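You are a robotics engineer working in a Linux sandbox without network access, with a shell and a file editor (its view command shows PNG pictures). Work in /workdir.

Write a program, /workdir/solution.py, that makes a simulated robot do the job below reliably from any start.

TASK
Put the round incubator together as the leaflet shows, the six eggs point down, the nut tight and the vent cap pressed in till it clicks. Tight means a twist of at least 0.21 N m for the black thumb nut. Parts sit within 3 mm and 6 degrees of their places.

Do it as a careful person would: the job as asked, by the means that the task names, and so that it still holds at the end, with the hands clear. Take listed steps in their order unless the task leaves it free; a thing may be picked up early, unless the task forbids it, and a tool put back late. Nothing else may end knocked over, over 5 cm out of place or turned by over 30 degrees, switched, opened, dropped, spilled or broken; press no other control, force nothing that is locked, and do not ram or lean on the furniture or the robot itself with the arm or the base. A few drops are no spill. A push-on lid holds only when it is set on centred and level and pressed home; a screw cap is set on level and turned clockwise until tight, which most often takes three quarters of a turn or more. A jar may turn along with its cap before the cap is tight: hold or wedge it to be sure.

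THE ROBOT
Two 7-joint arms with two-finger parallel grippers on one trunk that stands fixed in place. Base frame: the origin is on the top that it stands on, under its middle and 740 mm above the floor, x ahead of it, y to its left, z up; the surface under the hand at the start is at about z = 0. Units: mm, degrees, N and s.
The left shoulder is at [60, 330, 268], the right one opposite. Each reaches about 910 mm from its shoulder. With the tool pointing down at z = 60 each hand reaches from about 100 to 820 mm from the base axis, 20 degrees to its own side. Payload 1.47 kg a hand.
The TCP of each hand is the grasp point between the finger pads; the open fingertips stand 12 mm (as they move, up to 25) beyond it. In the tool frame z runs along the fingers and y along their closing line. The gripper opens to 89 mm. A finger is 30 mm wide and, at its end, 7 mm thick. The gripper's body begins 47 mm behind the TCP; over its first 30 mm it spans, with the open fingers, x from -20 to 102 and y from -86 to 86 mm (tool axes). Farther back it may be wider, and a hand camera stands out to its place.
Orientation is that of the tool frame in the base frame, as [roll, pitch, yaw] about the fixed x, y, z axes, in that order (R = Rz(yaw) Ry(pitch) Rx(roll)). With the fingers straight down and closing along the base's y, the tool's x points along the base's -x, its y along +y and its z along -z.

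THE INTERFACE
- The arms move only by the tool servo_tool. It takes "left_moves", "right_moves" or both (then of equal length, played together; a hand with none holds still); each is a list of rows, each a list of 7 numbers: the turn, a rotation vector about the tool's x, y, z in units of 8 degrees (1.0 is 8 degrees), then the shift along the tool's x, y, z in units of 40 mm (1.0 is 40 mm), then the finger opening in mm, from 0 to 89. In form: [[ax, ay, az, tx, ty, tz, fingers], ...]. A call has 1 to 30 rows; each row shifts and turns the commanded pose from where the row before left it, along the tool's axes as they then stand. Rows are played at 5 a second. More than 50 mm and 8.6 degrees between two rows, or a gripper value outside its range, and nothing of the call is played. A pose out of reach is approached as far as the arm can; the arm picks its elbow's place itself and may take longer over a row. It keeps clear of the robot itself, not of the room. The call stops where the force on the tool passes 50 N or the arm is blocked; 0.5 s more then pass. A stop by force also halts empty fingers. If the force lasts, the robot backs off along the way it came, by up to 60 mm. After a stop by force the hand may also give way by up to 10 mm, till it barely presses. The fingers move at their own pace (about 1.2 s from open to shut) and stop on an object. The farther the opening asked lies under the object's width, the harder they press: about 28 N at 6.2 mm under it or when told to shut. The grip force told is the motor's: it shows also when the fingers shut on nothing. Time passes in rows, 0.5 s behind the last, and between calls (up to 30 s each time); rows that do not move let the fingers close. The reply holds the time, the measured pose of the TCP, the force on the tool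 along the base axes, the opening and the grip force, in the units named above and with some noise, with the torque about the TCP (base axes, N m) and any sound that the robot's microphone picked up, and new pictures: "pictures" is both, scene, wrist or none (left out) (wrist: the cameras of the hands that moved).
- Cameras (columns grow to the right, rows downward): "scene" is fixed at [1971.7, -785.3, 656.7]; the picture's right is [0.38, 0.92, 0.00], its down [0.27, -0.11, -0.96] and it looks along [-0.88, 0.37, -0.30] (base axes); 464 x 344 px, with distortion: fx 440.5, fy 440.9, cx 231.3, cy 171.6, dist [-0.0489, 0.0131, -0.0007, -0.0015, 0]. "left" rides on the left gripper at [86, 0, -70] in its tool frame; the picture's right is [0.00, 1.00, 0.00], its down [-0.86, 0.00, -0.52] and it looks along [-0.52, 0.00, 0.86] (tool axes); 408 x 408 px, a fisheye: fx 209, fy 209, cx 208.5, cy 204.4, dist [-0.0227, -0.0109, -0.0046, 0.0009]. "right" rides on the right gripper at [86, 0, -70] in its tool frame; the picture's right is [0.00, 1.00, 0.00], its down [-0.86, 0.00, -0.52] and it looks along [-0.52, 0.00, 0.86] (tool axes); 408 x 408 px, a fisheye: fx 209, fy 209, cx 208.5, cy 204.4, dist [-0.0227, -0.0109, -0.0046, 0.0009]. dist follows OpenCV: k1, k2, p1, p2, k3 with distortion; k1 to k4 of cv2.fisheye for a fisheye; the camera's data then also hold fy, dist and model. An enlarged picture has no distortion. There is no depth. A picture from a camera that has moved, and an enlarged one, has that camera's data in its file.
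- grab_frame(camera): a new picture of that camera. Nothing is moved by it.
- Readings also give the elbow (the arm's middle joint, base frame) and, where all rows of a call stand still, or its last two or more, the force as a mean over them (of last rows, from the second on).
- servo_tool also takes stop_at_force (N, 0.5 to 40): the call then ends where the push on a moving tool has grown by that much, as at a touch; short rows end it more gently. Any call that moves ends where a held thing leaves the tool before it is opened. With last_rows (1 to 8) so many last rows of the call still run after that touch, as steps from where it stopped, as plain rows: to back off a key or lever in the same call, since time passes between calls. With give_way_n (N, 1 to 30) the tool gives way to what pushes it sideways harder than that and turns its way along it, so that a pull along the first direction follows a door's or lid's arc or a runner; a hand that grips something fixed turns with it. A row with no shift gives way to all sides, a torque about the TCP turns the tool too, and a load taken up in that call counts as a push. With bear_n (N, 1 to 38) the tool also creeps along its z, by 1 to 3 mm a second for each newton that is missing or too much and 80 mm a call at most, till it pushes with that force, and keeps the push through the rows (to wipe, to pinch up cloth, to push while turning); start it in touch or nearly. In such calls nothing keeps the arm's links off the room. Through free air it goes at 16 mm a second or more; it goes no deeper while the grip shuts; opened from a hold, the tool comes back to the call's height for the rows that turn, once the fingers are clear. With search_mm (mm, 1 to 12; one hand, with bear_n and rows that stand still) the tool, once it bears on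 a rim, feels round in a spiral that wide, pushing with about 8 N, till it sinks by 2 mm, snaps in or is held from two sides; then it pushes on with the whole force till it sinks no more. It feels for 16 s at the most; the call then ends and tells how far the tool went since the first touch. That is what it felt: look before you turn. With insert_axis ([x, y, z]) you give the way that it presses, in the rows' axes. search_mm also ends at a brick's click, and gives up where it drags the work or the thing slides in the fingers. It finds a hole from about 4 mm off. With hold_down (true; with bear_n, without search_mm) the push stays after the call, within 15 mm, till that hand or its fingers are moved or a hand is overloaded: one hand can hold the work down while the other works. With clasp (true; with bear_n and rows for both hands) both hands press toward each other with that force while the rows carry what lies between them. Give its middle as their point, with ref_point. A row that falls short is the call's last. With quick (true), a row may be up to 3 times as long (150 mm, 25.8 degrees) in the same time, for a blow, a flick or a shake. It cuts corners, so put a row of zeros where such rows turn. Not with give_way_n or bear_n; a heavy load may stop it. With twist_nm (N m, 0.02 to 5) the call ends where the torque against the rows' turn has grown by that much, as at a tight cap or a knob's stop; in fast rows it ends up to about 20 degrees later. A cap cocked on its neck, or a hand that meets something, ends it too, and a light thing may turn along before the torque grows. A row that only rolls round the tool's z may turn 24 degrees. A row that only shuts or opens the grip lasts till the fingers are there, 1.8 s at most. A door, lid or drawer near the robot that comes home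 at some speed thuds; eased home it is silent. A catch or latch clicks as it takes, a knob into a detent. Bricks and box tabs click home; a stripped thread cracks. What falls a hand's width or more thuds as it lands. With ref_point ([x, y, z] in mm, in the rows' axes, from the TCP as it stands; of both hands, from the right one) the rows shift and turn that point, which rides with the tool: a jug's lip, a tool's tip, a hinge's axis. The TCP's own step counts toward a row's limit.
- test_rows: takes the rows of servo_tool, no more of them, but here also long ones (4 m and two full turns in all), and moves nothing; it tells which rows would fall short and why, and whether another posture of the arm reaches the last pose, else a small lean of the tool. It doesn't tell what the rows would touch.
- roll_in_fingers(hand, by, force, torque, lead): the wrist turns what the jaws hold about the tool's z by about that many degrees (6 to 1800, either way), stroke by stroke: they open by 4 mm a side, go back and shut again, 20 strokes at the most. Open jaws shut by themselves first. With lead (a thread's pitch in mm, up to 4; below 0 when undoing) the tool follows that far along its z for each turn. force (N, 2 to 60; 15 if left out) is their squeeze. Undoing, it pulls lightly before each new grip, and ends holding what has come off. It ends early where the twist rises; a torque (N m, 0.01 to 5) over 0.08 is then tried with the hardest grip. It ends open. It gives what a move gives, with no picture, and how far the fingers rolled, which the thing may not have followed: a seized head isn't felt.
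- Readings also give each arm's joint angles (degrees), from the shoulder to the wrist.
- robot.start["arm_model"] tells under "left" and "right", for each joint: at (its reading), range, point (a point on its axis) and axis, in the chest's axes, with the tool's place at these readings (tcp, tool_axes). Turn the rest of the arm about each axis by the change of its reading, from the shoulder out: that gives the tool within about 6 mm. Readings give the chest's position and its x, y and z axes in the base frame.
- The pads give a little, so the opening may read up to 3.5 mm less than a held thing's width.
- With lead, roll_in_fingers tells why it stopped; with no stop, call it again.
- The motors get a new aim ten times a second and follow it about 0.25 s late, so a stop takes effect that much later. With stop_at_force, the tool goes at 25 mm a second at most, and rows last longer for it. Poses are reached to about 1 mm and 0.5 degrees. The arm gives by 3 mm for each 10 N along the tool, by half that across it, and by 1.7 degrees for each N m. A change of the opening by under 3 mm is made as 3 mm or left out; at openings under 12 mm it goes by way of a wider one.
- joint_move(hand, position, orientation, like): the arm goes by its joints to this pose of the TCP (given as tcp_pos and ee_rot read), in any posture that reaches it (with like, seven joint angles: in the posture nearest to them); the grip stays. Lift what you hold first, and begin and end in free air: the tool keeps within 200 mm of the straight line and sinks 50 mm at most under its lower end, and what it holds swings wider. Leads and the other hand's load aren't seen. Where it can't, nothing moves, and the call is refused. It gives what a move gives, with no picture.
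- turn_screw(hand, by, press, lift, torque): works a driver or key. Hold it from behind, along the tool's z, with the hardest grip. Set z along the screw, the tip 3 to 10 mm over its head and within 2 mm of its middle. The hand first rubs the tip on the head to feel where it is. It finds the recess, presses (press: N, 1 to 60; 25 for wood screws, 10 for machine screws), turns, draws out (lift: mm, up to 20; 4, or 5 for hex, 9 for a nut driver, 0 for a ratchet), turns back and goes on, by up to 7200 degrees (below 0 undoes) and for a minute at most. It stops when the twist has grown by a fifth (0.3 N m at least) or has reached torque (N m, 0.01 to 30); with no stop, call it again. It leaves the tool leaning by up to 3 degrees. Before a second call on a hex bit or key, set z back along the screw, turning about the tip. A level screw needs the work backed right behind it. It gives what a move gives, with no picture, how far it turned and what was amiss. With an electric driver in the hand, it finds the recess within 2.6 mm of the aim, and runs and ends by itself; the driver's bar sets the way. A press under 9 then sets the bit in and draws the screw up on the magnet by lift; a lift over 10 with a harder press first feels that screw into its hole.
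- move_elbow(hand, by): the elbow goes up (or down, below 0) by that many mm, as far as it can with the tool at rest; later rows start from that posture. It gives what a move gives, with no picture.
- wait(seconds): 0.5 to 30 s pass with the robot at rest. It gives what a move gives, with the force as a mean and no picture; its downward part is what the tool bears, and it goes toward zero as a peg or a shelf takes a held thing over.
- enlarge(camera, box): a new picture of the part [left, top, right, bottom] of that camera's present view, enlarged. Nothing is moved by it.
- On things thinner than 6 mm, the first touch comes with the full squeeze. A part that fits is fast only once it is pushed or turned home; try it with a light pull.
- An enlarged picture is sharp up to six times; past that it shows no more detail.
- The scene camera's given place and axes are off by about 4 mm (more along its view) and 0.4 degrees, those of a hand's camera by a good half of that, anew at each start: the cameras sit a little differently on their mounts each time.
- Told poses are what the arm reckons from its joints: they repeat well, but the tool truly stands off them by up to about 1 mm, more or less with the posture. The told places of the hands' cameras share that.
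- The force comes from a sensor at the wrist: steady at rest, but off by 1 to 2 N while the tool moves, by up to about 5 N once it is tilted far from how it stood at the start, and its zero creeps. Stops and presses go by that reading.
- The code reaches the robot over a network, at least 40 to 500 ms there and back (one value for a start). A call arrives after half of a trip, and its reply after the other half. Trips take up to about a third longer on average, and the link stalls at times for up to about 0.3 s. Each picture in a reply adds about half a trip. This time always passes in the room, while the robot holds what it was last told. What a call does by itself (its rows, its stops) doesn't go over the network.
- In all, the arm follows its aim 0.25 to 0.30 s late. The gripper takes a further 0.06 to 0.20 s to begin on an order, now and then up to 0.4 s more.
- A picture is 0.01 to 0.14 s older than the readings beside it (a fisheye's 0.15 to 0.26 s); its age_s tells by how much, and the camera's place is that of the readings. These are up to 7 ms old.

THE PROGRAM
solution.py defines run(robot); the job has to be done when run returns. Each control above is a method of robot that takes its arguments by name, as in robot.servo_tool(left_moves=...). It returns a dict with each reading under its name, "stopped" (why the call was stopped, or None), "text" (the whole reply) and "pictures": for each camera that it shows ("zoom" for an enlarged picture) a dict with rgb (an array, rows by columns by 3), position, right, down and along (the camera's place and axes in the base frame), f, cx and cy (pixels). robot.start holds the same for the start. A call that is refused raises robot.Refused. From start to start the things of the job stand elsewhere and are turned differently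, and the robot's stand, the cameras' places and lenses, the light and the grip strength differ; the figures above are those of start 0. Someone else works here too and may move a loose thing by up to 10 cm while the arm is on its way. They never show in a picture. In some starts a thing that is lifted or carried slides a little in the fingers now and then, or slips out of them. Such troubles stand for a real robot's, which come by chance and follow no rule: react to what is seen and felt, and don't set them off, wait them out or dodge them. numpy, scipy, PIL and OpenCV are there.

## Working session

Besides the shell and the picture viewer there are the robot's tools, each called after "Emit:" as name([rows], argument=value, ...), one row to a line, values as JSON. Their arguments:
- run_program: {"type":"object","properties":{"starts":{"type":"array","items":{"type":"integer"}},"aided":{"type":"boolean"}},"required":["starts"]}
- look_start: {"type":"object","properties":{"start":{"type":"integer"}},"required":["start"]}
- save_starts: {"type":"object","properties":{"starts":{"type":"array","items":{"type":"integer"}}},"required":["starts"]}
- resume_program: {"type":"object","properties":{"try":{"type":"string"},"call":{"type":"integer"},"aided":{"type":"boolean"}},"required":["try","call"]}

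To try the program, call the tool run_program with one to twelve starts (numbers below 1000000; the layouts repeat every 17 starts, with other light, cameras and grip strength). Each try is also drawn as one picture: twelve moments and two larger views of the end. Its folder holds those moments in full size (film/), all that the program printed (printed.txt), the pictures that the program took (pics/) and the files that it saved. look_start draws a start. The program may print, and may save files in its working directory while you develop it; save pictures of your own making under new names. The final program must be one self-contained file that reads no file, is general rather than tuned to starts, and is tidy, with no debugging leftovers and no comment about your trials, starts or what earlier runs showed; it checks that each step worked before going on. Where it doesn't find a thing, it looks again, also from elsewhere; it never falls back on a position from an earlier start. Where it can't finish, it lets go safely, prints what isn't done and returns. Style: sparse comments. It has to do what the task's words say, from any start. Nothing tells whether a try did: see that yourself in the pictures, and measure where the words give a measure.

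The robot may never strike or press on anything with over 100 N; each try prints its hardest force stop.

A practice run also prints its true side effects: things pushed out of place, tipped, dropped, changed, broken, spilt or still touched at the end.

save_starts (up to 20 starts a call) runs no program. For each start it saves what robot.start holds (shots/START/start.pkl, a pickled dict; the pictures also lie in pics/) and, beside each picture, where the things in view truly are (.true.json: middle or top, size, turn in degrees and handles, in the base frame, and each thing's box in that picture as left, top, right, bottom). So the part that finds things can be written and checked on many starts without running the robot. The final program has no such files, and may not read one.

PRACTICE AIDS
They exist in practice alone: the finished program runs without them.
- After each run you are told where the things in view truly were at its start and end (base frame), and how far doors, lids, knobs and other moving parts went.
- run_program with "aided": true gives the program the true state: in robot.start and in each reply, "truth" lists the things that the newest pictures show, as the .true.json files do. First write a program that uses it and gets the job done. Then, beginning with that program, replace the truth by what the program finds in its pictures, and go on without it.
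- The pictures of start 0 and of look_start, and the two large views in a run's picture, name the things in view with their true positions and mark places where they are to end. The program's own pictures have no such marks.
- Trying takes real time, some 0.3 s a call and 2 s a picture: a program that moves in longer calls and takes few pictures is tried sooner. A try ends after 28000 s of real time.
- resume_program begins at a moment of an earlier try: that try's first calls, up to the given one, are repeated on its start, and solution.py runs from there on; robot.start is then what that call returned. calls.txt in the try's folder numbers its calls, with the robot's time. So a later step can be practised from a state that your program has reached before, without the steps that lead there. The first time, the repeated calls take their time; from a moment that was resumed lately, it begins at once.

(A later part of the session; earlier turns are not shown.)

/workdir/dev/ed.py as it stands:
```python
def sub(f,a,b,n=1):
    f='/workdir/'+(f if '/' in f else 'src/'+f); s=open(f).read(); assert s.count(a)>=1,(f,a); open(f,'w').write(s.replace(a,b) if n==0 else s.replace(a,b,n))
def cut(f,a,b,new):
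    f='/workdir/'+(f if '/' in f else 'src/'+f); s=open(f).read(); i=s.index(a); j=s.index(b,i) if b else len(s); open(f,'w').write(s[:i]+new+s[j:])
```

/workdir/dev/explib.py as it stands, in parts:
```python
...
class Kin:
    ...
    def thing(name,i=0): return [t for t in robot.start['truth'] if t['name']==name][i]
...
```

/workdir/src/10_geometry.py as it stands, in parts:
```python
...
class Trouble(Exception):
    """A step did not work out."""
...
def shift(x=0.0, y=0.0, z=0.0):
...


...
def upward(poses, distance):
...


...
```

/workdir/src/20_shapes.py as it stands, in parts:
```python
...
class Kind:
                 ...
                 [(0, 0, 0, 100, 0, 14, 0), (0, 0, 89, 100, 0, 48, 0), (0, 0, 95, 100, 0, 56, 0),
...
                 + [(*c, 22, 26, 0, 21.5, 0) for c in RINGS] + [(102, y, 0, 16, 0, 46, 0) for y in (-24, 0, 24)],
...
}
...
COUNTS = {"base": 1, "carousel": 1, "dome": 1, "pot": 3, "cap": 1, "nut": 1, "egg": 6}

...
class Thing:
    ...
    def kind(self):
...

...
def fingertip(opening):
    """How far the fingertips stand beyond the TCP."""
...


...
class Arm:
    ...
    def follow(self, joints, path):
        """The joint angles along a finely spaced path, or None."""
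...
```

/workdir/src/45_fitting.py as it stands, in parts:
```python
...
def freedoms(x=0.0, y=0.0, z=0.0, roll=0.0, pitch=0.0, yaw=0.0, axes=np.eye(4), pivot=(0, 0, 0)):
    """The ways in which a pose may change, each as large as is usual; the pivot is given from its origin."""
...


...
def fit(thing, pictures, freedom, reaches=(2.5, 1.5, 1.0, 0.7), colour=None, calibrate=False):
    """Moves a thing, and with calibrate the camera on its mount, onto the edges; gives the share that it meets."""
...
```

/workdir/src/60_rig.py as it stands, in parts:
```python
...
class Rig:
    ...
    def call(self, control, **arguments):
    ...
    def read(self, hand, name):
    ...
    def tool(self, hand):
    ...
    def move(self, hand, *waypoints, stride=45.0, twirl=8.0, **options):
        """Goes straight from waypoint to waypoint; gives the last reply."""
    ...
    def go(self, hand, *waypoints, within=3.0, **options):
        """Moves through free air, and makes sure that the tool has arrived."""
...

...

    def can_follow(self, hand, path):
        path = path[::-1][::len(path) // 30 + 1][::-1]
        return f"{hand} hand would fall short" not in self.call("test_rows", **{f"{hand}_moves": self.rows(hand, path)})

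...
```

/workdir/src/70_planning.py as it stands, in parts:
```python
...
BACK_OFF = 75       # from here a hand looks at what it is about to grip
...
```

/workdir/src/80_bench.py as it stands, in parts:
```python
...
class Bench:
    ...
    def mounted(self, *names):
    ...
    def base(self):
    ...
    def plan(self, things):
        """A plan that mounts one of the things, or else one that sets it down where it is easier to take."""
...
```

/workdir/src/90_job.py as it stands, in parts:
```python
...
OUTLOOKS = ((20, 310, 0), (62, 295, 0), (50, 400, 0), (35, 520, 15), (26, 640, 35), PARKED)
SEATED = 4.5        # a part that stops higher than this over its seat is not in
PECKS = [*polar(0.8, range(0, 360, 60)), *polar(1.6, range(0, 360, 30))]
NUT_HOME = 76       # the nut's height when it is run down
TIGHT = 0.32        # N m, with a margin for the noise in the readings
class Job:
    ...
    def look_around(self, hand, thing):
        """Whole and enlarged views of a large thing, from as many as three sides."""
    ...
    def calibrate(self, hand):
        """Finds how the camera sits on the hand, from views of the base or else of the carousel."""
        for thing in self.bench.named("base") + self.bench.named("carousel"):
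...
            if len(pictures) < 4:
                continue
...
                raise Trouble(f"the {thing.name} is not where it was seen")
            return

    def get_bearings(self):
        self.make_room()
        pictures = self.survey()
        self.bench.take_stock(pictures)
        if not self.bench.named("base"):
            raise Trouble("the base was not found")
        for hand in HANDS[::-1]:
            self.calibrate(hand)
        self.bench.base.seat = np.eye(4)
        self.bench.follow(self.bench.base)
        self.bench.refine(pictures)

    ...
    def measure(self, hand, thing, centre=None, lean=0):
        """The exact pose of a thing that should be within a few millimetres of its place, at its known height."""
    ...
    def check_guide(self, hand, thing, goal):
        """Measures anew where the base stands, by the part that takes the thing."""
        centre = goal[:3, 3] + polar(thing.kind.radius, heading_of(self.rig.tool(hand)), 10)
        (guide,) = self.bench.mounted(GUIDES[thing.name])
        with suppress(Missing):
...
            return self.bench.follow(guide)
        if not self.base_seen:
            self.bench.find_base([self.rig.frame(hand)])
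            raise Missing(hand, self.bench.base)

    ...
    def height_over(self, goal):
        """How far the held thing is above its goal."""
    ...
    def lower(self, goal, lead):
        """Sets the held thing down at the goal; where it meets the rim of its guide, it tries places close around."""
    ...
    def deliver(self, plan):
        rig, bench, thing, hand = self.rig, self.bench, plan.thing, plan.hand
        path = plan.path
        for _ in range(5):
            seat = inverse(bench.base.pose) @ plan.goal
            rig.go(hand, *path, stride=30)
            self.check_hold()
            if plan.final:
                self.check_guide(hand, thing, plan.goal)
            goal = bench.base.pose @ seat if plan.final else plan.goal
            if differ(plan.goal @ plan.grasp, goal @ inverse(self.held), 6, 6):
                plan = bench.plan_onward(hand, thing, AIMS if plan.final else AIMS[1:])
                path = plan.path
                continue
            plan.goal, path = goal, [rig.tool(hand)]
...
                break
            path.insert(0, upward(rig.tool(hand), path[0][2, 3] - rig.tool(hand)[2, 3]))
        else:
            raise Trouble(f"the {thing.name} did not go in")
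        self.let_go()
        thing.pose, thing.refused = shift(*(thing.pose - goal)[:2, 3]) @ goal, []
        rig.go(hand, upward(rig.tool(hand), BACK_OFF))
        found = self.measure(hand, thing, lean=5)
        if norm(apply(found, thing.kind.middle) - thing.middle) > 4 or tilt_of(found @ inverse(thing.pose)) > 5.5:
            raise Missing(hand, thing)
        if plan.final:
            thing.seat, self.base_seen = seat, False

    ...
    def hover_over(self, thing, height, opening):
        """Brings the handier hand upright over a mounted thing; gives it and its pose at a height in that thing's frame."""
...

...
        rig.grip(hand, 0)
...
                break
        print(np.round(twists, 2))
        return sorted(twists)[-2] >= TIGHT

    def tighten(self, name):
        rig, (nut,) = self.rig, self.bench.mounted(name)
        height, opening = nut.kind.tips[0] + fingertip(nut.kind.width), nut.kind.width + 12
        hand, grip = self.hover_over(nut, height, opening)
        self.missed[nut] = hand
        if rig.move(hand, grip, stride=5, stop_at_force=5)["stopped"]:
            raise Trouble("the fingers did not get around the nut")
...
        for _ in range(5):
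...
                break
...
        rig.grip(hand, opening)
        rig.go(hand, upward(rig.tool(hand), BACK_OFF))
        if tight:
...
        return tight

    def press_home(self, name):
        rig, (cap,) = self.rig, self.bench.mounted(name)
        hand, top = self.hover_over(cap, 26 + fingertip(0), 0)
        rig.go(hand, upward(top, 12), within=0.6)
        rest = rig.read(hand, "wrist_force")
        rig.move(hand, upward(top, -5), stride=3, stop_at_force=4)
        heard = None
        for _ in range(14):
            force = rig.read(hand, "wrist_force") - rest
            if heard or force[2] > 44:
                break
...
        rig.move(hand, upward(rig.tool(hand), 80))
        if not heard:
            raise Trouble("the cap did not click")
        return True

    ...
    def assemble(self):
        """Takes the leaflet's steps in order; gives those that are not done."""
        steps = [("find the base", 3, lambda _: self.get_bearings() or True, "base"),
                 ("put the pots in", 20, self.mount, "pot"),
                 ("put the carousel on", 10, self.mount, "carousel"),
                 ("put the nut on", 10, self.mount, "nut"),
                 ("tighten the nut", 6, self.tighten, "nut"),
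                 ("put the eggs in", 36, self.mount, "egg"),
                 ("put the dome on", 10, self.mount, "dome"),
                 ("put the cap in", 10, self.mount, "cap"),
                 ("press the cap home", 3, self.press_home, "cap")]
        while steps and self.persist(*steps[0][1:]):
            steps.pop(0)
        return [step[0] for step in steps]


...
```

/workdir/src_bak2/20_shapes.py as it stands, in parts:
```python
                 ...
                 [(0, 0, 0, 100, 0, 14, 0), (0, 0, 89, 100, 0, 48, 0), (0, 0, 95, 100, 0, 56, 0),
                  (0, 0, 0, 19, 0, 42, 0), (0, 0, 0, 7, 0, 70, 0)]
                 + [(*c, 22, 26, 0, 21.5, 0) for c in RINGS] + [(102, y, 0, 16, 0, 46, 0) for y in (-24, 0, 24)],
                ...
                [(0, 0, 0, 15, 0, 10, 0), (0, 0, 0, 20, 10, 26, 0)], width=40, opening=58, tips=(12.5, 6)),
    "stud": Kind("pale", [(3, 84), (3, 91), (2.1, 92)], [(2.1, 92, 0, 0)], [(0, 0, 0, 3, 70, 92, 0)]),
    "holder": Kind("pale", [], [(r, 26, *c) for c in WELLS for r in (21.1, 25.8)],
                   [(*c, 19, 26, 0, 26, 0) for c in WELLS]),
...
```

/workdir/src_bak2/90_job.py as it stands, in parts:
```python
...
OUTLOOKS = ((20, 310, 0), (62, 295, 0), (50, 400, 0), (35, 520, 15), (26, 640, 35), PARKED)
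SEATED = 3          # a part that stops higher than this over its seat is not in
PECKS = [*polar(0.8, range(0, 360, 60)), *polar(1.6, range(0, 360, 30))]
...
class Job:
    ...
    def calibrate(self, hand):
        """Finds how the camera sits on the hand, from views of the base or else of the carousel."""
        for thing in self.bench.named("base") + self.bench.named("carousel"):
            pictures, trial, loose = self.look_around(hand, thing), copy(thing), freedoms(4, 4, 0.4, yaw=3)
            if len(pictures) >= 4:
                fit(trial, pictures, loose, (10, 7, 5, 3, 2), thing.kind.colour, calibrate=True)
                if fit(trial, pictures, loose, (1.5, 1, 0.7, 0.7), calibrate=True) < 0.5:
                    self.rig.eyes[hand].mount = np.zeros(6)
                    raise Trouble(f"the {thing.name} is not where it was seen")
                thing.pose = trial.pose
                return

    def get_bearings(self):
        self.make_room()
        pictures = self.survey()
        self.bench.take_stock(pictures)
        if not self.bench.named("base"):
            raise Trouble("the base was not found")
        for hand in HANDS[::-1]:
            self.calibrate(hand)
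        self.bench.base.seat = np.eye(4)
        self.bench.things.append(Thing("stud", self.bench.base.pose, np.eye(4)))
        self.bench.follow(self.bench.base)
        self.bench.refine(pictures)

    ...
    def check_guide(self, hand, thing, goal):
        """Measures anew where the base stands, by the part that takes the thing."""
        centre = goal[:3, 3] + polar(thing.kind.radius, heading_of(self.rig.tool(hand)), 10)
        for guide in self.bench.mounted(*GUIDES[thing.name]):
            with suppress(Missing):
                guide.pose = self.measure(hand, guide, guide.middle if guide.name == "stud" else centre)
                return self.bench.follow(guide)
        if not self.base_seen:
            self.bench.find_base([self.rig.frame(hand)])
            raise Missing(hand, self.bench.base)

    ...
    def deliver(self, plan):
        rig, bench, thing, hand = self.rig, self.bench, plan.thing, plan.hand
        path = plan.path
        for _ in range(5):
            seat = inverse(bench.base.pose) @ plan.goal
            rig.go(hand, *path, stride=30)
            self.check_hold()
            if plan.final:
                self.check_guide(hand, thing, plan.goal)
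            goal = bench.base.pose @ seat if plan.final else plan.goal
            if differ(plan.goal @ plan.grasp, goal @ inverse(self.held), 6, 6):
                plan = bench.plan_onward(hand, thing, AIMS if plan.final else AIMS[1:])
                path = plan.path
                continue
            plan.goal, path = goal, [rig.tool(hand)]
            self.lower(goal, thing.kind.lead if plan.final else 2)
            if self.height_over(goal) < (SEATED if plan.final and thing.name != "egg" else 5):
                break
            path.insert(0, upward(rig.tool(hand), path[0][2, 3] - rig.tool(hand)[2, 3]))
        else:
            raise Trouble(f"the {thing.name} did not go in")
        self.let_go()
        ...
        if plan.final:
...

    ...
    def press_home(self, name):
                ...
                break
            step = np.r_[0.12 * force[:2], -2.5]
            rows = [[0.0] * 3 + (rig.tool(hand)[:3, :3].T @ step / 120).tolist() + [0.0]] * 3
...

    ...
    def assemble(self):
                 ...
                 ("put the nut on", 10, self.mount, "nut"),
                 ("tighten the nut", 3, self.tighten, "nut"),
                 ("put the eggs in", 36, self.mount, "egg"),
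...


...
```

```bash
cd /workdir/dev && cp -r ../src ../src_bak2 && python - <<'EOF'
from ed import *
# stud is now part of the base
sub('20_shapes.py','''    "stud": Kind("pale", [(3, 84), (3, 91), (2.1, 92)], [(2.1, 92, 0, 0)], [(0, 0, 0, 3, 70, 92, 0)]),\n''','')
sub('20_shapes.py','(0, 0, 0, 7, 0, 70, 0)]','(0, 0, 0, 7, 0, 70, 0), (0, 0, 0, 3, 70, 92, 0)]')
cut('20_shapes.py','GUIDES = ','COUNTS','GUIDES = {"pot": "base", "carousel": "base", "nut": "carousel", "egg": "carousel", "dome": "carousel", "cap": "dome"}\n')
sub('90_job.py','''        self.bench.things.append(Thing("stud", self.bench.base.pose, np.eye(4)))\n''','')
cut('90_job.py','        for guide in self.bench.mounted(*GUIDES','        if not self.base_seen','''        (guide,) = self.bench.mounted(GUIDES[thing.name])
        with suppress(Missing):
            guide.pose = self.measure(hand, guide, centre)
            return self.bench.follow(guide)
''')
# calibration
cut('90_job.py','            pictures, trial, loose =','    def get_bearings','''            pictures, eye, loose = self.look_around(hand, thing), self.rig.eyes[hand], freedoms(4, 4, 0.4, yaw=3)
            if len(pictures) < 4:
                continue
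            eye.mount, rough, results = np.zeros(6), copy(thing), []
            fit(rough, pictures, loose, (10, 7, 5), thing.kind.colour)
            for depth in (0, -5, 5):
                eye.mount, trial = depth * np.array([-0.52, 0, 0.86, 0, 0, 0]), copy(rough)
                met = fit(trial, pictures, loose, (6, 5, 4, 3, 2.5, 2, 1.5, 1, 0.7, 0.7), calibrate=True)
                results.append((met, trial.pose, eye.mount))
            met, thing.pose, eye.mount = max(results, key=lambda result: result[0])
            if met < 0.55:
                eye.mount = np.zeros(6)
                raise Trouble(f"the {thing.name} is not where it was seen")
            return

''')
# pecks only in a guide
sub('90_job.py','SEATED = 3          #','SEATED = 4.5        #')
sub('90_job.py','if self.height_over(goal) < (SEATED if plan.final and thing.name != "egg" else 5):','if self.height_over(goal) < (SEATED if plan.final else 7):')
sub('90_job.py','self.lower(goal, thing.kind.lead if plan.final else 2)','self.lower(goal, thing.kind.lead if plan.final else 1)')
# small steps that keep the commanded pose
sub('60_rig.py','''    def can_follow(''','''    def creep(self, hand, step, twist=0.0):
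        """Shifts the commanded pose a little along the base axes and turns it about the tool's z; gives the reply."""
        row = [0.0, 0.0, twist / 24, *(self.tool(hand)[:3, :3].T @ step / 120).tolist(), float(self.opening[hand])]
        return self.call("servo_tool", **{f"{hand}_moves": [row] * 3})

    def can_follow(''')
cut('90_job.py','    def tighten(','    def press_home','''    def twist_firmly(self, hand):
        """Turns what is between the fingers on, bearing down so that the base stays; gives whether it got tight."""
        rig, twists = self.rig, [0, 0]
        rest, slack = rig.read(hand, "wrist_force"), rig.read(hand, "ft_torque")[2]
        rig.grip(hand, 0)
        for down, twist in [(2, 0)] * 2 + [(0, 0)] + [(0, 3)] * 18:
            rig.creep(hand, np.r_[0.12 * (rig.read(hand, "wrist_force") - rest)[:2], -down], twist)
            twists.append(rig.read(hand, "ft_torque")[2] - slack)
            if sorted(twists)[-2] >= TIGHT:
                break
        print(np.round(twists, 2))
        return sorted(twists)[-2] >= TIGHT

    def tighten(self, name):
        rig, (nut,) = self.rig, self.bench.mounted(name)
        height, opening = nut.kind.tips[0] + fingertip(nut.kind.width), nut.kind.width + 12
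        hand, grip = self.hover_over(nut, height, opening)
        self.missed[nut] = hand
        if rig.move(hand, grip, stride=5, stop_at_force=5)["stopped"]:
            raise Trouble("the fingers did not get around the nut")
        start = rig.tool(hand)[2, 3] - nut.seat[2, 3]
        for _ in range(5):
            if rig.call("roll_in_fingers", hand=hand, by=720, force=20, torque=0.1, lead=1.0)["stopped"]:
                break
        nut.seat = shift(z=max(rig.tool(hand)[2, 3] - start, NUT_HOME))
        tight = self.twist_firmly(hand) and nut.seat[2, 3] < NUT_HOME + 3.5
        rig.grip(hand, opening)
        rig.go(hand, upward(rig.tool(hand), BACK_OFF))
        if tight:
            nut.seat = shift(z=NUT_HOME)
        return tight

''')
cut('90_job.py','            step = np.r_[0.12 * force[:2], -2.5]','        rig.move(hand, upward(rig.tool(hand), 80))','''            heard = rig.creep(hand, np.r_[0.12 * force[:2], -2.5]).get("heard")
''')
sub('90_job.py','("tighten the nut", 3,','("tighten the nut", 6,')
EOF
cat t8.py; cat lib.py
```

```text
from pics import *
import time,sys
from t2 import true_things
class FakeRig:
    def __init__(s,st): s.arms={h:Arm(st['arm_model'][h],st) for h in HANDS}
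def bench_of(s):
    P,e=load(s); T=true_things(s); st=pickle.load(open(RUNS[s]+'/start.pkl','rb'))
    P=[p for p in P if p.name!='sv_scene' and p.name[-1] not in '01']
    b=Bench(FakeRig(st)); b.table=Table(P); b.stand=find_stand(P,b.table)
    for k,L in T.items():
        for t in L:
            if k=='leaflet': continue
            c=np.array(t['centre'],float)
            if k=='base': p=shift(*(c[:2]-polar(8,t['yaw']-90)[:2]))@turn(z=t['yaw']-90)
            elif t['tilt']>5: p=shift(*c)@turn(z={1:135,12:60}.get(s,0))@turn(y=t['tilt'])@shift(z=-27.5)
            else: p=shift(*c[:2],max(0,t['foot_top_z'][0]))@turn(z=t['yaw'])
            b.things.append(Thing(k,p))
    return b
if __name__=='__main__':
  for s in map(int,sys.argv[1:]):
    b=bench_of(s); line=f'{s}: '; t0=time.time()
    for k in SEATS:
        n=0
        while (loose:=[t for t in b.named(k) if t.seat is None]) and n<12:
            n+=1; t1=time.time()
            try: p=b.plan(loose)
            except Trouble as e:
                line+=f'[FAIL {k} {[t.pose[:2,3].round() for t in loose]} {time.time()-t1:.0f}s] '
                for t in loose: b.things.remove(t)
                break
            t=p.thing; tool=t.pose@p.grasp
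            line+=f"{k[:3]}{p.hand[0].upper()}{np.sign(tool[2,0])*lean_of(tool):.0f}{'' if p.final else '>'+str(p.goal[:2,3].round())}{'(%ds)'%(time.time()-t1) if time.time()-t1>2 else ''} "
            t.pose=p.goal
            if p.final: t.seat=inverse(b.base.pose)@p.goal
    print(line,round(time.time()-t0))
import glob as _g
for _f in sorted(_g.glob('/workdir/src/[1-9]*.py')): exec(compile(open(_f).read(),_f,'exec'))
np.set_printoptions(precision=2,suppress=True,linewidth=200)
```

```bash
cd /workdir; ls; wc -l src/*; cat dev/build.sh; cat dev/dbg.py
```

```text
dev
pics
runs
shots
solution.py
src
src_bak1
src_bak2
start0
  126 src/10_geometry.py
  204 src/20_shapes.py
   77 src/30_world.py
  164 src/40_pictures.py
  138 src/45_fitting.py
  209 src/50_finding.py
  117 src/60_rig.py
  203 src/70_planning.py
  192 src/80_bench.py
  434 src/90_job.py
 1864 total
#!/bin/bash
# usage: build.sh [extra files]  -> solution.py
cd /workdir; cat src/[1-9]*.py "$@" > solution.py


# ---- practice-only logging
import pickle as _pk, time as _time, traceback as _tb
np.set_printoptions(precision=2, suppress=True, linewidth=220, legacy='1.25')
_LOG = open('log.txt', 'w'); _S = dict(n=0, truth={}, t=0, pic=0)
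def _log(*a): print(f"{_S['t']:6.1f} #{_S['n']}", *a, file=_LOG, flush=True)
def _ps(m): return f"{m[:3,3].round(1)} tilt {tilt_of(m):.1f} yaw {bearing(m[:,0]):.1f}"
def _wrap(cls, name, after):
    old = getattr(cls, name)
    def new(self, *a, **k):
        try: r = old(self, *a, **k)
        except Trouble as e:
            if not hasattr(e, 'logged'): _log('!!', name, e)
            e.logged = 1; raise
        after(self, r, *a, **k); return r
    setattr(cls, name, new)
def _call(self, r, control, **k):
    _S['n'] += 1; _S['t'] = r.get('t', _S['t'])
    if r.get('stopped') or r.get('heard'): _log('   ', control, {x: y for x, y in k.items() if 'moves' not in x}, 'stopped:', str(r.get('stopped')).split('; the commanded')[0].replace('the force on the tool changed by as much as was asked', 'touch'), 'heard:', r.get('heard'))
    if 'fall short' in r.get('text', ''): _log('    test', r['text'][:200])
    for cam, p in (r.get('pictures') or {}).items():
        _S['pic'] += 1
        d = dict(p, hand=k.get('camera'), name=f"{_S['n']:04d}", state={x: y for x, y in self.readings.items() if x not in ('pictures', 'text', 'arm_model')})
        _pk.dump(d, open(f"p{_S['n']:04d}.pkl", 'wb'))
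    for t in r.get('truth') or ():
        seen = _S['truth'].setdefault(t['name'], [])
        key = (np.array(t['centre']), t['tilt'])
        if not any(norm(key[0] - c) < 2.5 and abs(key[1] - a) < 2 for c, a in seen):
            if _S['pic'] > 12: _log('      truth', t['name'], t['centre'], 'tilt', t['tilt'], 'yaw', t['yaw'])
            seen.append(key)
_wrap(Rig, 'call', _call)
_fit = fit
def fit(thing, pictures, *a, **k):
    m = _fit(thing, pictures, *a, **k); _S['met'] = m; _S.setdefault('mets', []).append(m); return m
_examine = Bench.examine
def _ex(s, thing, pictures):
    before = thing.pose; m = _examine(s, thing, pictures)
    if len(pictures) < 4: _log('  examine', thing.name, round(m, 2), _ps(thing.pose), 'moved', (thing.pose - before)[:3, 3])
    return m
Bench.examine = _ex
_any = match_any_way
def match_any_way(thing, pictures):
    before = thing.middle; m = _any(thing, pictures); _log('  any_way', thing.name, round(m, 2), 'from', before, 'middle', thing.middle, _ps(thing.pose)); return m
_wrap(Bench, 'book', lambda s, r, t: _log('  book', t.name, t.seat is not None))
_wrap(Bench, 'find_base', lambda s, r, *a: _log('  find_base', r, _ps(s.base.pose)))
_wrap(Bench, 'find_on_table', lambda s, r, t, *a: _log('  find_on_table', t.name, r, _ps(t.pose)))
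def _fob(s, t, pictures):
    _pk.dump(dict(name=t.name, pose=t.pose, things=[(x.name, x.pose, x.seat) for x in s.things]), open(f"b{_S['n']:04d}.pkl", 'wb'))
    r = _fob0(s, t, pictures); _log('  find_on_base', t.name, r, _ps(t.pose)); return r
_fob0 = Bench.find_on_base; Bench.find_on_base = _fob
_wrap(Bench, 'take_stock', lambda s, r, *a: _log('stock', [(t.name, t.pose[:2, 3].round().tolist(), round(tilt_of(t.pose))) for t in s.things], s.stand and _ps(s.stand.pose)))
_wrap(Bench, 'plan', lambda s, p, *a: _log('PLAN', p.thing.name, p.hand, _ps(p.thing.pose), 'lean', round(float(lean_of(p.thing.pose @ p.grasp))), 'heading', round(heading_of(p.thing.pose @ p.grasp)), '->', _ps(p.goal), 'final' if p.final else 'relay'))
_wrap(Job, 'calibrate', lambda s, r, h: _log('calibrate', h, round(_S['met'], 2), s.rig.eyes[h].mount, _ps(s.bench.base.pose)))
_wrap(Job, 'take', lambda s, r, p: _log('  take', r, s.rig.width(p.hand), s.rig.read(p.hand, 'grip_force')))
_me = Job.measure
def _measure(s, hand, thing, *a, **k):
    _S['mets'] = []
    try: r = _me(s, hand, thing, *a, **k)
    except Trouble: _log('  measure FAILED', thing.name, np.array(_S['mets'])); raise
    _log('  measure', thing.name, np.array(_S['mets']), _ps(r), 'moved', (r - thing.pose)[:3, 3]); return r
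Job.measure = _measure
_hold = Job.check_hold
def _check_hold(s):
    hand, thing = s.load; before = s.held; _S['mets'] = []
    try: _hold(s)
    finally: _log('  hold', np.array(_S['mets']), np.r_[apply(s.held, thing.kind.middle) - apply(before, thing.kind.middle), rotation_vector(s.held @ inverse(before))], 'width', s.rig.width(hand))
Job.check_hold = _check_hold
_wrap(Job, 'lower', lambda s, r, g, *a: _log('  lower', (s.rig.tool(s.load[0]) @ s.held - g)[:3, 3], s.rig.read(s.load[0], 'wrist_force')))
#_wrap(Job, 'feel_in', lambda s, r, g, *a: _log('  feel_in', (s.rig.tool(s.load[0]) @ s.held - g)[:3, 3], s.rig.read(s.load[0], 'wrist_force')))
_wrap(Job, 'tighten', lambda s, r, *a: _log('  tighten', r))
_wrap(Job, 'press_home', lambda s, r, *a: _log('  pressed'))
_wrap(Job, 'find_again', lambda s, r, h, t: _log('  find_again', t.name, _ps(t.pose)))
_wrap(Job, 'mount', lambda *a: 0)
_wrap(Job, 'recover', lambda *a: 0)
_wrap(Bench, 'plan_onward', lambda s, p, *a: _log('  ONWARD', _ps(p.goal), 'final' if p.final else 'relay'))
_cu = Job.close_up
def _close_up(s, hand, thing, *a):
    p = _cu(s, hand, thing, *a)
    _pk.dump(dict(name=thing.name, pose=thing.pose, why='/'.join(f.name for f in _tb.extract_stack()[-6:-1] if f.name[0] != '_' and f.name != 'new'), things=[(t.name, t.pose, t.seat) for t in s.bench.things], mount=s.rig.eyes[hand].mount), open(f"c{_S['n']:04d}.pkl", 'wb'))
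    return p
Job.close_up = _close_up
_run = run
def run(robot):
    _pk.dump(dict(robot.start), open('start.pkl', 'wb'))
    t0 = _time.time()
    try: _run(robot)
    except Exception: _log(_tb.format_exc()); print(_tb.format_exc()[-300:])
    _log('END real', round(_time.time() - t0))
_wrap(Bench, 'refine', lambda s, r, *a: _log('refined', [(t.name, t.pose[:2, 3].round().tolist(), round(tilt_of(t.pose))) for t in s.things], s.stand and _ps(s.stand.pose)))
```

```bash
cd /workdir; cat src/10_geometry.py src/20_shapes.py src/30_world.py
```

```text
"""Puts the round incubator together: pots, carousel, thumb nut, eggs, dome and vent cap.

Poses are 4 x 4 matrices in the base frame; lengths are in mm and angles in degrees.
"""
from contextlib import contextmanager, suppress
from copy import copy
from dataclasses import dataclass, field
from itertools import product

import cv2
import numpy as np
from scipy.ndimage import maximum_filter1d
from scipy.sparse import coo_matrix
from scipy.sparse.csgraph import dijkstra
from scipy.spatial import KDTree
from scipy.spatial.transform import Rotation, Slerp

HANDS = ("left", "right")


class Trouble(Exception):
    """A step did not work out."""


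class Missing(Trouble):
    """A hand did not find a thing in its place."""

    def __init__(self, hand, thing):
        super().__init__(f"the {thing.name} is not where it was expected")
        self.hand, self.thing = hand, thing


# ---------------------------------------------------------------- geometry

def pose(rotation=np.eye(3), position=(0, 0, 0)):
    matrix = np.eye(4)
    matrix[:3, :3], matrix[:3, 3] = rotation, position
    return matrix


def shift(x=0.0, y=0.0, z=0.0):
    return pose(position=(x, y, z))


def turn(x=0.0, y=0.0, z=0.0):
    return pose(cv2.Rodrigues(np.radians([x, y, z]))[0])


def upward(poses, distance):
    return poses + np.multiply.outer(distance, shift(z=1) - np.eye(4))


def backward(poses, distance):
    return poses @ shift(z=-distance)


def inverse(matrix):
    return pose(matrix[:3, :3].T, -matrix[:3, :3].T @ matrix[:3, 3])


def apply(matrix, points):
    return np.asarray(points, float) @ np.swapaxes(matrix[..., :3, :3], -1, -2) + (
        matrix[:3, 3] if matrix.ndim == 2 else matrix[:, None, :3, 3])


def rotation_vector(matrix):
    return Rotation.from_matrix(matrix[:3, :3]).as_rotvec(degrees=True)


def nudged(matrix, change):
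    """The pose shifted by change[:3] and turned about its own origin by change[3:], along the base axes."""
    return pose(turn(*change[3:6])[:3, :3] @ matrix[:3, :3], matrix[:3, 3] + change[:3])


def between(start, end, share):
    change = np.r_[end[:3, 3] - start[:3, 3], rotation_vector(end @ inverse(start))]
    return nudged(start, share * change)


def spaced(waypoints, stride, twirl=8.0):
    """The poses after the first along straight lines through the waypoints, at most so many mm and degrees apart."""
    path = []
    for start, end in zip(waypoints, waypoints[1:]):
        count = int(max(norm(end[:3, 3] - start[:3, 3]) / stride, norm(rotation_vector(inverse(start) @ end)) / twirl)) + 1
        path += [between(start, end, (i + 1) / count) for i in range(count)]
    return path


def heading_of(tool):
    return bearing(-tool[:3, 1]) - 90


def pointing_down(heading, lean=0.0):
    """Tool orientation with the camera's side towards heading, leaning so that this side rises."""
    return turn(z=heading) @ turn(x=180) @ turn(y=lean)


def polar(radius, angle, z=0.0):
    radius, angle, z = np.broadcast_arrays(radius, np.radians(angle), z)
    return np.stack([radius * np.cos(angle), radius * np.sin(angle), z], -1).astype(float)


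def bearing(vector):
    return np.degrees(np.arctan2(vector[1], vector[0]))


def wrapped(angle, period=360):
    return (angle + period / 2) % period - period / 2


def tilt_of(matrix):
    return np.degrees(np.arccos(np.clip(matrix[2, 2], -1, 1)))


def norm(vector):
    return np.linalg.norm(vector, axis=-1)


def differ(a, b, distance, angle):
    return norm(a[:3, 3] - b[:3, 3]) > distance or norm(rotation_vector(inverse(a) @ b)) > angle


def gap(a, b):
    """Horizontal distance between two poses."""
    return norm(a[:2, 3] - b[:2, 3])


# ---------------------------------------------------------------- the parts

@dataclass
class Kind:
    colour: str
    outline: list                   # (radius, height) of the coloured body of revolution
    rims: list                      # (radius, height, x, y) of sharp circles that are seen from above
    solids: list                    # (x, y, inner radius, outer radius, bottom, top, rounding)
    width: float = 0                # where it is gripped
    opening: float = 0
    squeeze: float = 6
    tips: tuple = (0, 0)            # height of the fingertips on it in an upright and in a leaning grasp
    lead: float = 8                 # how far over its seat it meets its guide
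    turns: int = 0                  # how many of its turns look alike; 0 for all

    @property
    def middle(self):
        heights = [z for _, z in self.outline] or [0]
        return np.array([0, 0, (min(heights) + max(heights)) / 2])

    @property
    def radius(self):
        return max((r for r, _ in self.outline), default=0)

    @property
    def extent(self):
        return max(solid[3] for solid in self.solids)

    @property
    def release(self):
        return (self.width + self.opening) / 2


RINGS = [polar(52, a)[:2] for a in (0, 120, 240)]
CUPS = [polar(58, a)[:2] for a in range(0, 360, 60)]
WELLS = list(product((-66, 0, 66), (-33, 33)))
EGG = [(20.94 * np.sin(t) * (1 + 0.13 * np.cos(t)), max(0, 26.3 + 28.7 * np.cos(t))) for t in np.linspace(0.05, 2.83, 19)]

KINDS = {
    "base": Kind("teal", [(100.3, 0), (100.3, 56)],
                 [(95.85, 54.4, 0, 0), (18.8, 41.2, 0, 0)] + [(26.15, 21.5, *c) for c in RINGS],
                 [(0, 0, 0, 100, 0, 14, 0), (0, 0, 89, 100, 0, 48, 0), (0, 0, 95, 100, 0, 56, 0),
                  (0, 0, 0, 19, 0, 42, 0), (0, 0, 0, 7, 0, 70, 0), (0, 0, 0, 3, 70, 92, 0)]
                 + [(*c, 22, 26, 0, 21.5, 0) for c in RINGS] + [(102, y, 0, 16, 0, 46, 0) for y in (-24, 0, 24)],
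                 turns=3),
    "pot": Kind("blue", [(19.4, 0), (21.08, 1.2), (21.08, 25)], [(21.08, 25, 0, 0), (18, 25, 0, 0)],
                [(0, 0, 0, 21, 0, 25, 0)], width=42, opening=60, tips=(11, 4)),
    "carousel": Kind("orange", [(85.1, 0), (85.1, 4)],
                     [(15.2, 34, 0, 0)] + [(r, 26, *c) for c in CUPS for r in (21.1, 25.8)],
                     [(0, 0, 0, 85, 0, 4, 0), (0, 0, 0, 15, 0, 34, 0)]
                     + [(*c, 20, 25.7, 20, 26, 0) for c in CUPS] + [(*c, 0, 20, 0, 20, 0) for c in CUPS],
                     width=30, opening=37.5, squeeze=7, tips=(18, 18), lead=28, turns=6),
    "nut": Kind("black", [(10.7, 0), (15.3, 7.55), (15.3, 16.5), (13.6, 18)], [(3.3, 18, 0, 0)],
                [(0, 0, 0, 15.6, 0, 18, 0)], width=30.4, opening=48, tips=(5, 3), lead=10),
    "egg": Kind("egg", EGG, [], [(0, 0, 0, 21, 9, 55, 21), (0, 0, 0, 14, 0, 28, 14)],
                width=41.5, opening=60, tips=(24, 17.2), lead=12),
    "dome": Kind("teal", [(24.1, 75), (24.1, 95)], [(24.1, 95, 0, 0), (17.05, 95, 0, 0), (15.55, 93.5, 0, 0)],
                 [(0, 0, 0, 94.5, 0, 48, 0), (0, 0, 0, 94.5, 5, 75, 35), (0, 0, 15.4, 24, 72, 95, 0)],
                 width=48, opening=66, squeeze=8, tips=(77.5, 77)),
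    "cap": Kind("red", [(15, 0), (20.05, 10), (20.05, 24), (18, 26)], [(20.05, 24, 0, 0)],
                [(0, 0, 0, 15, 0, 10, 0), (0, 0, 0, 20, 10, 26, 0)], width=40, opening=58, tips=(12.5, 6)),
    "holder": Kind("pale", [], [(r, 26, *c) for c in WELLS for r in (21.1, 25.8)],
                   [(*c, 19, 26, 0, 26, 0) for c in WELLS]),
}
SEATS = {
    "pot": [shift(*c, 13.5) for c in RINGS],
    "carousel": [shift(z=42) @ turn(z=30)],
    "nut": [shift(z=82)],
    "egg": [shift(*polar(58, angle, 46)) for angle in range(30, 360, 60)],
    "dome": [shift(z=48)],
    "cap": [shift(z=135)],
}
GUIDES = {"pot": "base", "carousel": "base", "nut": "carousel", "egg": "carousel", "dome": "carousel", "cap": "dome"}
COUNTS = {"base": 1, "carousel": 1, "dome": 1, "pot": 3, "cap": 1, "nut": 1, "egg": 6}

# The leaflet's stand, seen from the side as (y, z): the front edge, the board's top and the foot's rear edge.
STAND = np.array([(-96.5, 1.5), (53, 265), (96.5, 1.5)])
STAND_HALF_WIDTH = 210


@dataclass(eq=False)
class Thing:
    name: str
    pose: np.ndarray
    seat: np.ndarray = None                         # its pose in the base's frame, once it is mounted
    refused: list = field(default_factory=list)     # tool poses that did not work where it lies now

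    @property
    def kind(self):
        return KINDS[self.name]

    @property
    def middle(self):
        return apply(self.pose, self.kind.middle)


# ---------------------------------------------------------------- the robot

def fingertip(opening):
    """How far the fingertips stand beyond the TCP."""
    return np.sqrt(55 ** 2 - (35.5 - (89 - opening) / 2) ** 2) - 30


def gripper_balls(opening):
    """Balls (x, y, z, radius) that fill the gripper, in the tool frame."""
    tip, half = fingertip(opening), opening / 2
    side = [(x, half + 3.5, tip - z, 3.5) for x in (-12, -4, 4, 12) for z in (3.5, 11, 20, 33)]
    side += [(x, half + 8, tip - z, 5) for x in (-4, 4) for z in (16, 27)]
    side += [(0, half + 13, tip - 44, 14), (0, half + 26, tip - 61, 15), (0, half / 2 + 32, tip / 2 - 76, 16),
             (4, 26, -72, 26), (3, 24, -98, 32), (0, 14, -124, 38)]
    side += [(x, y, -53, 8) for x in (-13, 22) for y in (14, 42)] + [(-50, 12, z, 7) for z in (-76, -103)]
    middle = [(0, 0, -75, 28), (-40, 0, -90, 17), (0, 0, -150, 44), (88, 0, -72, 22), (58, 0, -100, 12)]
    return np.array(side + [(x, -y, z, r) for x, y, z, r in side] + middle, float)


def carried_balls(thing, grasp):
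    """Balls that fill a thing, in the frame of the tool that holds it at grasp."""
    balls = []
    for x, y, _, outer, bottom, top, rounding in thing.kind.solids:
        radius = max(rounding, min(outer, top - bottom, 12) / 2)
        ring = polar(outer - radius, np.arange(0, 360, max(12, 500 / outer) if outer > radius else 360))
        balls += [(*(p + (x, y, bottom + radius)), radius) for p in ring]
    balls = np.array(balls)
    return np.c_[apply(inverse(grasp), balls[:, :3]), balls[:, 3]]


MAST = np.array([(0, 0, 0, 48, 0, 46, 0)] + [(x, 0, 0, 32, 40, 112, 0) for x in (15, -30, -75)]
                + [(x, y, 0, 20, 85, 120, 0) for x in (30, 58) for y in (-14, 14)]
                + [(-15 - 0.27 * (z - 100), 0, 0, 24, z - 24, z + 24, 24) for z in range(125, 800, 35)], float)


class Arm:
    """Kinematics of one arm."""

    def __init__(self, model, start):
        chest = pose(np.array(start["chest axes"]).T, start["chest position"])
        self.rest = np.array(model["at"], float)
        self.limits = np.array(model["range"], float)
        self.points = apply(chest, model["point"])
        self.axes = np.array(model["axis"]) @ chest[:3, :3].T
        self.axes /= norm(self.axes)[:, None]
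        self.tool = chest @ pose(Rotation.from_matrix(np.array(model["tool_axes"]).T).as_matrix(), model["tcp"])
        self.shoulder = self.points[0]
        self.column = np.array([(*self.shoulder[:2], 0, 64, 0, 14, 0), (*self.shoulder[:2], 0, 50, 0, 200, 0),
                                (*self.shoulder[:2], 0, 75, 190, 340, 50)])

    def forward(self, joints):
        """The joints' points and axes, and the tool's pose."""
        rotation, offset = np.eye(3), np.zeros(3)
        points, axes = np.empty((7, 3)), np.empty((7, 3))
        for i, angle in enumerate(np.radians(joints - self.rest)):
            points[i], axes[i] = rotation @ self.points[i] + offset, rotation @ self.axes[i]
            rotation = rotation @ cv2.Rodrigues(self.axes[i] * angle)[0]
            offset = points[i] - rotation @ self.points[i]
        return points, axes, pose(rotation, offset) @ self.tool

    def solve(self, target, joints, free=1.0, steps=12):
        """The nearest joint angles that reach the pose, or None."""
        for _ in range(steps):
            points, axes, tool = self.forward(joints)
            twist = cv2.Rodrigues(target[:3, :3] @ tool[:3, :3].T)[0].ravel()
            error = np.r_[target[:3, 3] - tool[:3, 3], 300 * twist]
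            if norm(error) < 0.5:
                inside = (joints > self.limits[:, 0] + 8) & (joints < self.limits[:, 1] - 8)
                return joints if inside.all() and joints[3] > 12 else None
            jacobian = np.vstack([np.cross(axes, tool[:3, 3] - points).T, 300 * axes.T]) * free
            change = np.degrees(jacobian.T @ np.linalg.solve(jacobian @ jacobian.T + 25 * np.eye(6), error))
            joints = joints + change * min(1, 20 / np.abs(change).max())
        return None

    def posture(self, target, swivel=0.0):
        """Joint angles for the pose with the elbow up, swung aside by swivel."""
        wrist = apply(target, (0, 0, -247)) - self.shoulder
        if norm(wrist) > 730:
            return None
        heading, sense = bearing(wrist), np.sign(self.axes[0, 2])
        roll = wrapped(heading - heading_of(target))
        guess = np.array([heading * sense - swivel, 20, swivel, 90, 0, 65, roll * sense])
        return self.solve(target, guess, np.array([1, 1, 0, 1, 1, 1, 1]), 30)

    def follow(self, joints, path):
        """The joint angles along a finely spaced path, or None."""
        passed = []
        for target in path:
            joints = self.solve(target, joints)
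            if joints is None:
                return None
            passed.append(joints)
        return passed

    def link_balls(self, joints):
        """Balls that fill the links, from the wrist back to the shoulder."""
        points, axes, _ = self.forward(joints)
        shoulder, elbow, wrist, flange = points[[0, 3, 4, 6]]
        up = axes[4] * np.sign(axes[4] @ (elbow - wrist))
        back = axes[6] * np.sign(axes[6] @ (wrist - flange))
        balls = [(*(flange + back * d), 46) for d in (35, 85)] + [(*wrist, 60)]
        balls += [(*(wrist + up * d - axes[5] * 55), 44) for d in (0, 60)]
        balls += [(*(wrist + up * d), 50) for d in (60, 120, 180, 240)] + [(*elbow, 85), (*(elbow - axes[3] * 70), 62)]
        balls += [(*(points[2] + (shoulder - points[2]) * s), 65) for s in (0.1, 0.35, 0.6, 0.85)]
        balls += [(*(shoulder + (points[2] - shoulder) * s + axes[1] * aside), 62) for s, aside in ((0.35, 60), (0, 75))]
        return np.array(balls)


# ---------------------------------------------------------------- the room

def solid_distances(solids, points):
    """Distance of each point from each upright ring with rounded edges."""
    x, y, inner, outer, bottom, top, rounding = solids.T.astype(np.float32)
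    points = points.astype(np.float32)[..., None]
    radial = np.hypot(points[..., 0, :] - x, points[..., 1, :] - y)
    across = np.maximum(radial - outer + rounding, np.where(inner > 0, inner - radial, -np.inf))
    along = np.maximum(points[..., 2, :] - top, bottom - points[..., 2, :]) + rounding
    return np.hypot(np.maximum(across, 0), np.maximum(along, 0)) + np.minimum(np.maximum(across, along), 0) - rounding


def stand_distances(stand, points):
    """Distance of each point from the leaflet's board, its foot and the struts between them."""
    local = apply(inverse(stand), points)
    front, top, rear = STAND
    corners = [(front, top), (front, rear), (front + 0.65 * (top - front), rear)]
    distances = []
    for (a, b), half_width in zip(corners, (STAND_HALF_WIDTH, STAND_HALF_WIDTH, 130)):
        share = np.clip((local[..., 1:] - a) @ (b - a) / norm(b - a) ** 2, 0, 1)
        across = norm(local[..., 1:] - a - share[..., None] * (b - a))
        distances.append(np.hypot(across, np.maximum(np.abs(local[..., 0]) - half_width, 0)))
    return np.min(distances, 0) - 2


def solids_of(thing):
    solids = np.array(thing.kind.solids, float)
    centres = apply(thing.pose, np.c_[solids[:, :2], solids[:, 4:6].mean(1)])
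    half = (solids[:, 5] - solids[:, 4]) / 2
    if tilt_of(thing.pose) > 20:
        half = solids[:, 3] = np.maximum(half, solids[:, 3])
    return np.c_[centres[:, :2], solids[:, 2:4], centres[:, 2] - half, centres[:, 2] + half, solids[:, 6]]


def balls_as_solids(balls):
    x, y, z, radius = balls.T
    return np.c_[x, y, 0 * x, radius, z - radius, z + radius, radius]


def placed(balls, tool):
    """Balls in the tool frame, carried to one pose or to several."""
    centres = apply(np.asarray(tool), balls[:, :3])
    return np.concatenate([centres, np.broadcast_to(balls[:, 3:], centres.shape[:-1] + (1,))], -1)


class Obstacles:
    """What one hand has to keep clear of."""

    def __init__(self, things, stand, fixed, own):
        self.things = np.vstack([solids_of(t) for t in things] + [np.empty((0, 7))])
        self.stand, self.fixed, self.own = stand, fixed, own

    def room(self, balls, own=True, table=True):
        """The free space around each ball."""
        points = balls[..., :3]
        low, high = points.reshape(-1, 3).min(0) - 140, points.reshape(-1, 3).max(0) + 140
        solids = np.vstack([self.things, self.fixed] + [self.own] * own)
        near = (np.abs(solids[:, :2] - (low + high)[:2] / 2) < (high - low)[:2] / 2 + solids[:, 3:4]).all(1)
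        solids = solids[near & (solids[:, 5] > low[2])]
        room = np.minimum(points[..., 0] + 190, 200)
        if table:
            room = np.minimum(room, points[..., 2])
        if len(solids):
            room = np.minimum(room, solid_distances(solids, points).min(-1))
        if self.stand is not None:
            room = np.minimum(room, stand_distances(self.stand, points) - 4)
        return room - balls[..., 3]

    def tool_room(self, balls, tools):
        """The free space around the balls of a tool at each of its poses."""
        return self.room(placed(balls, tools)).min(-1)

    def arm_room(self, arm, postures):
        balls = np.array([arm.link_balls(joints) for joints in postures])
        return min(self.room(balls, own=False).min(), self.room(balls[:, :4]).min())
```

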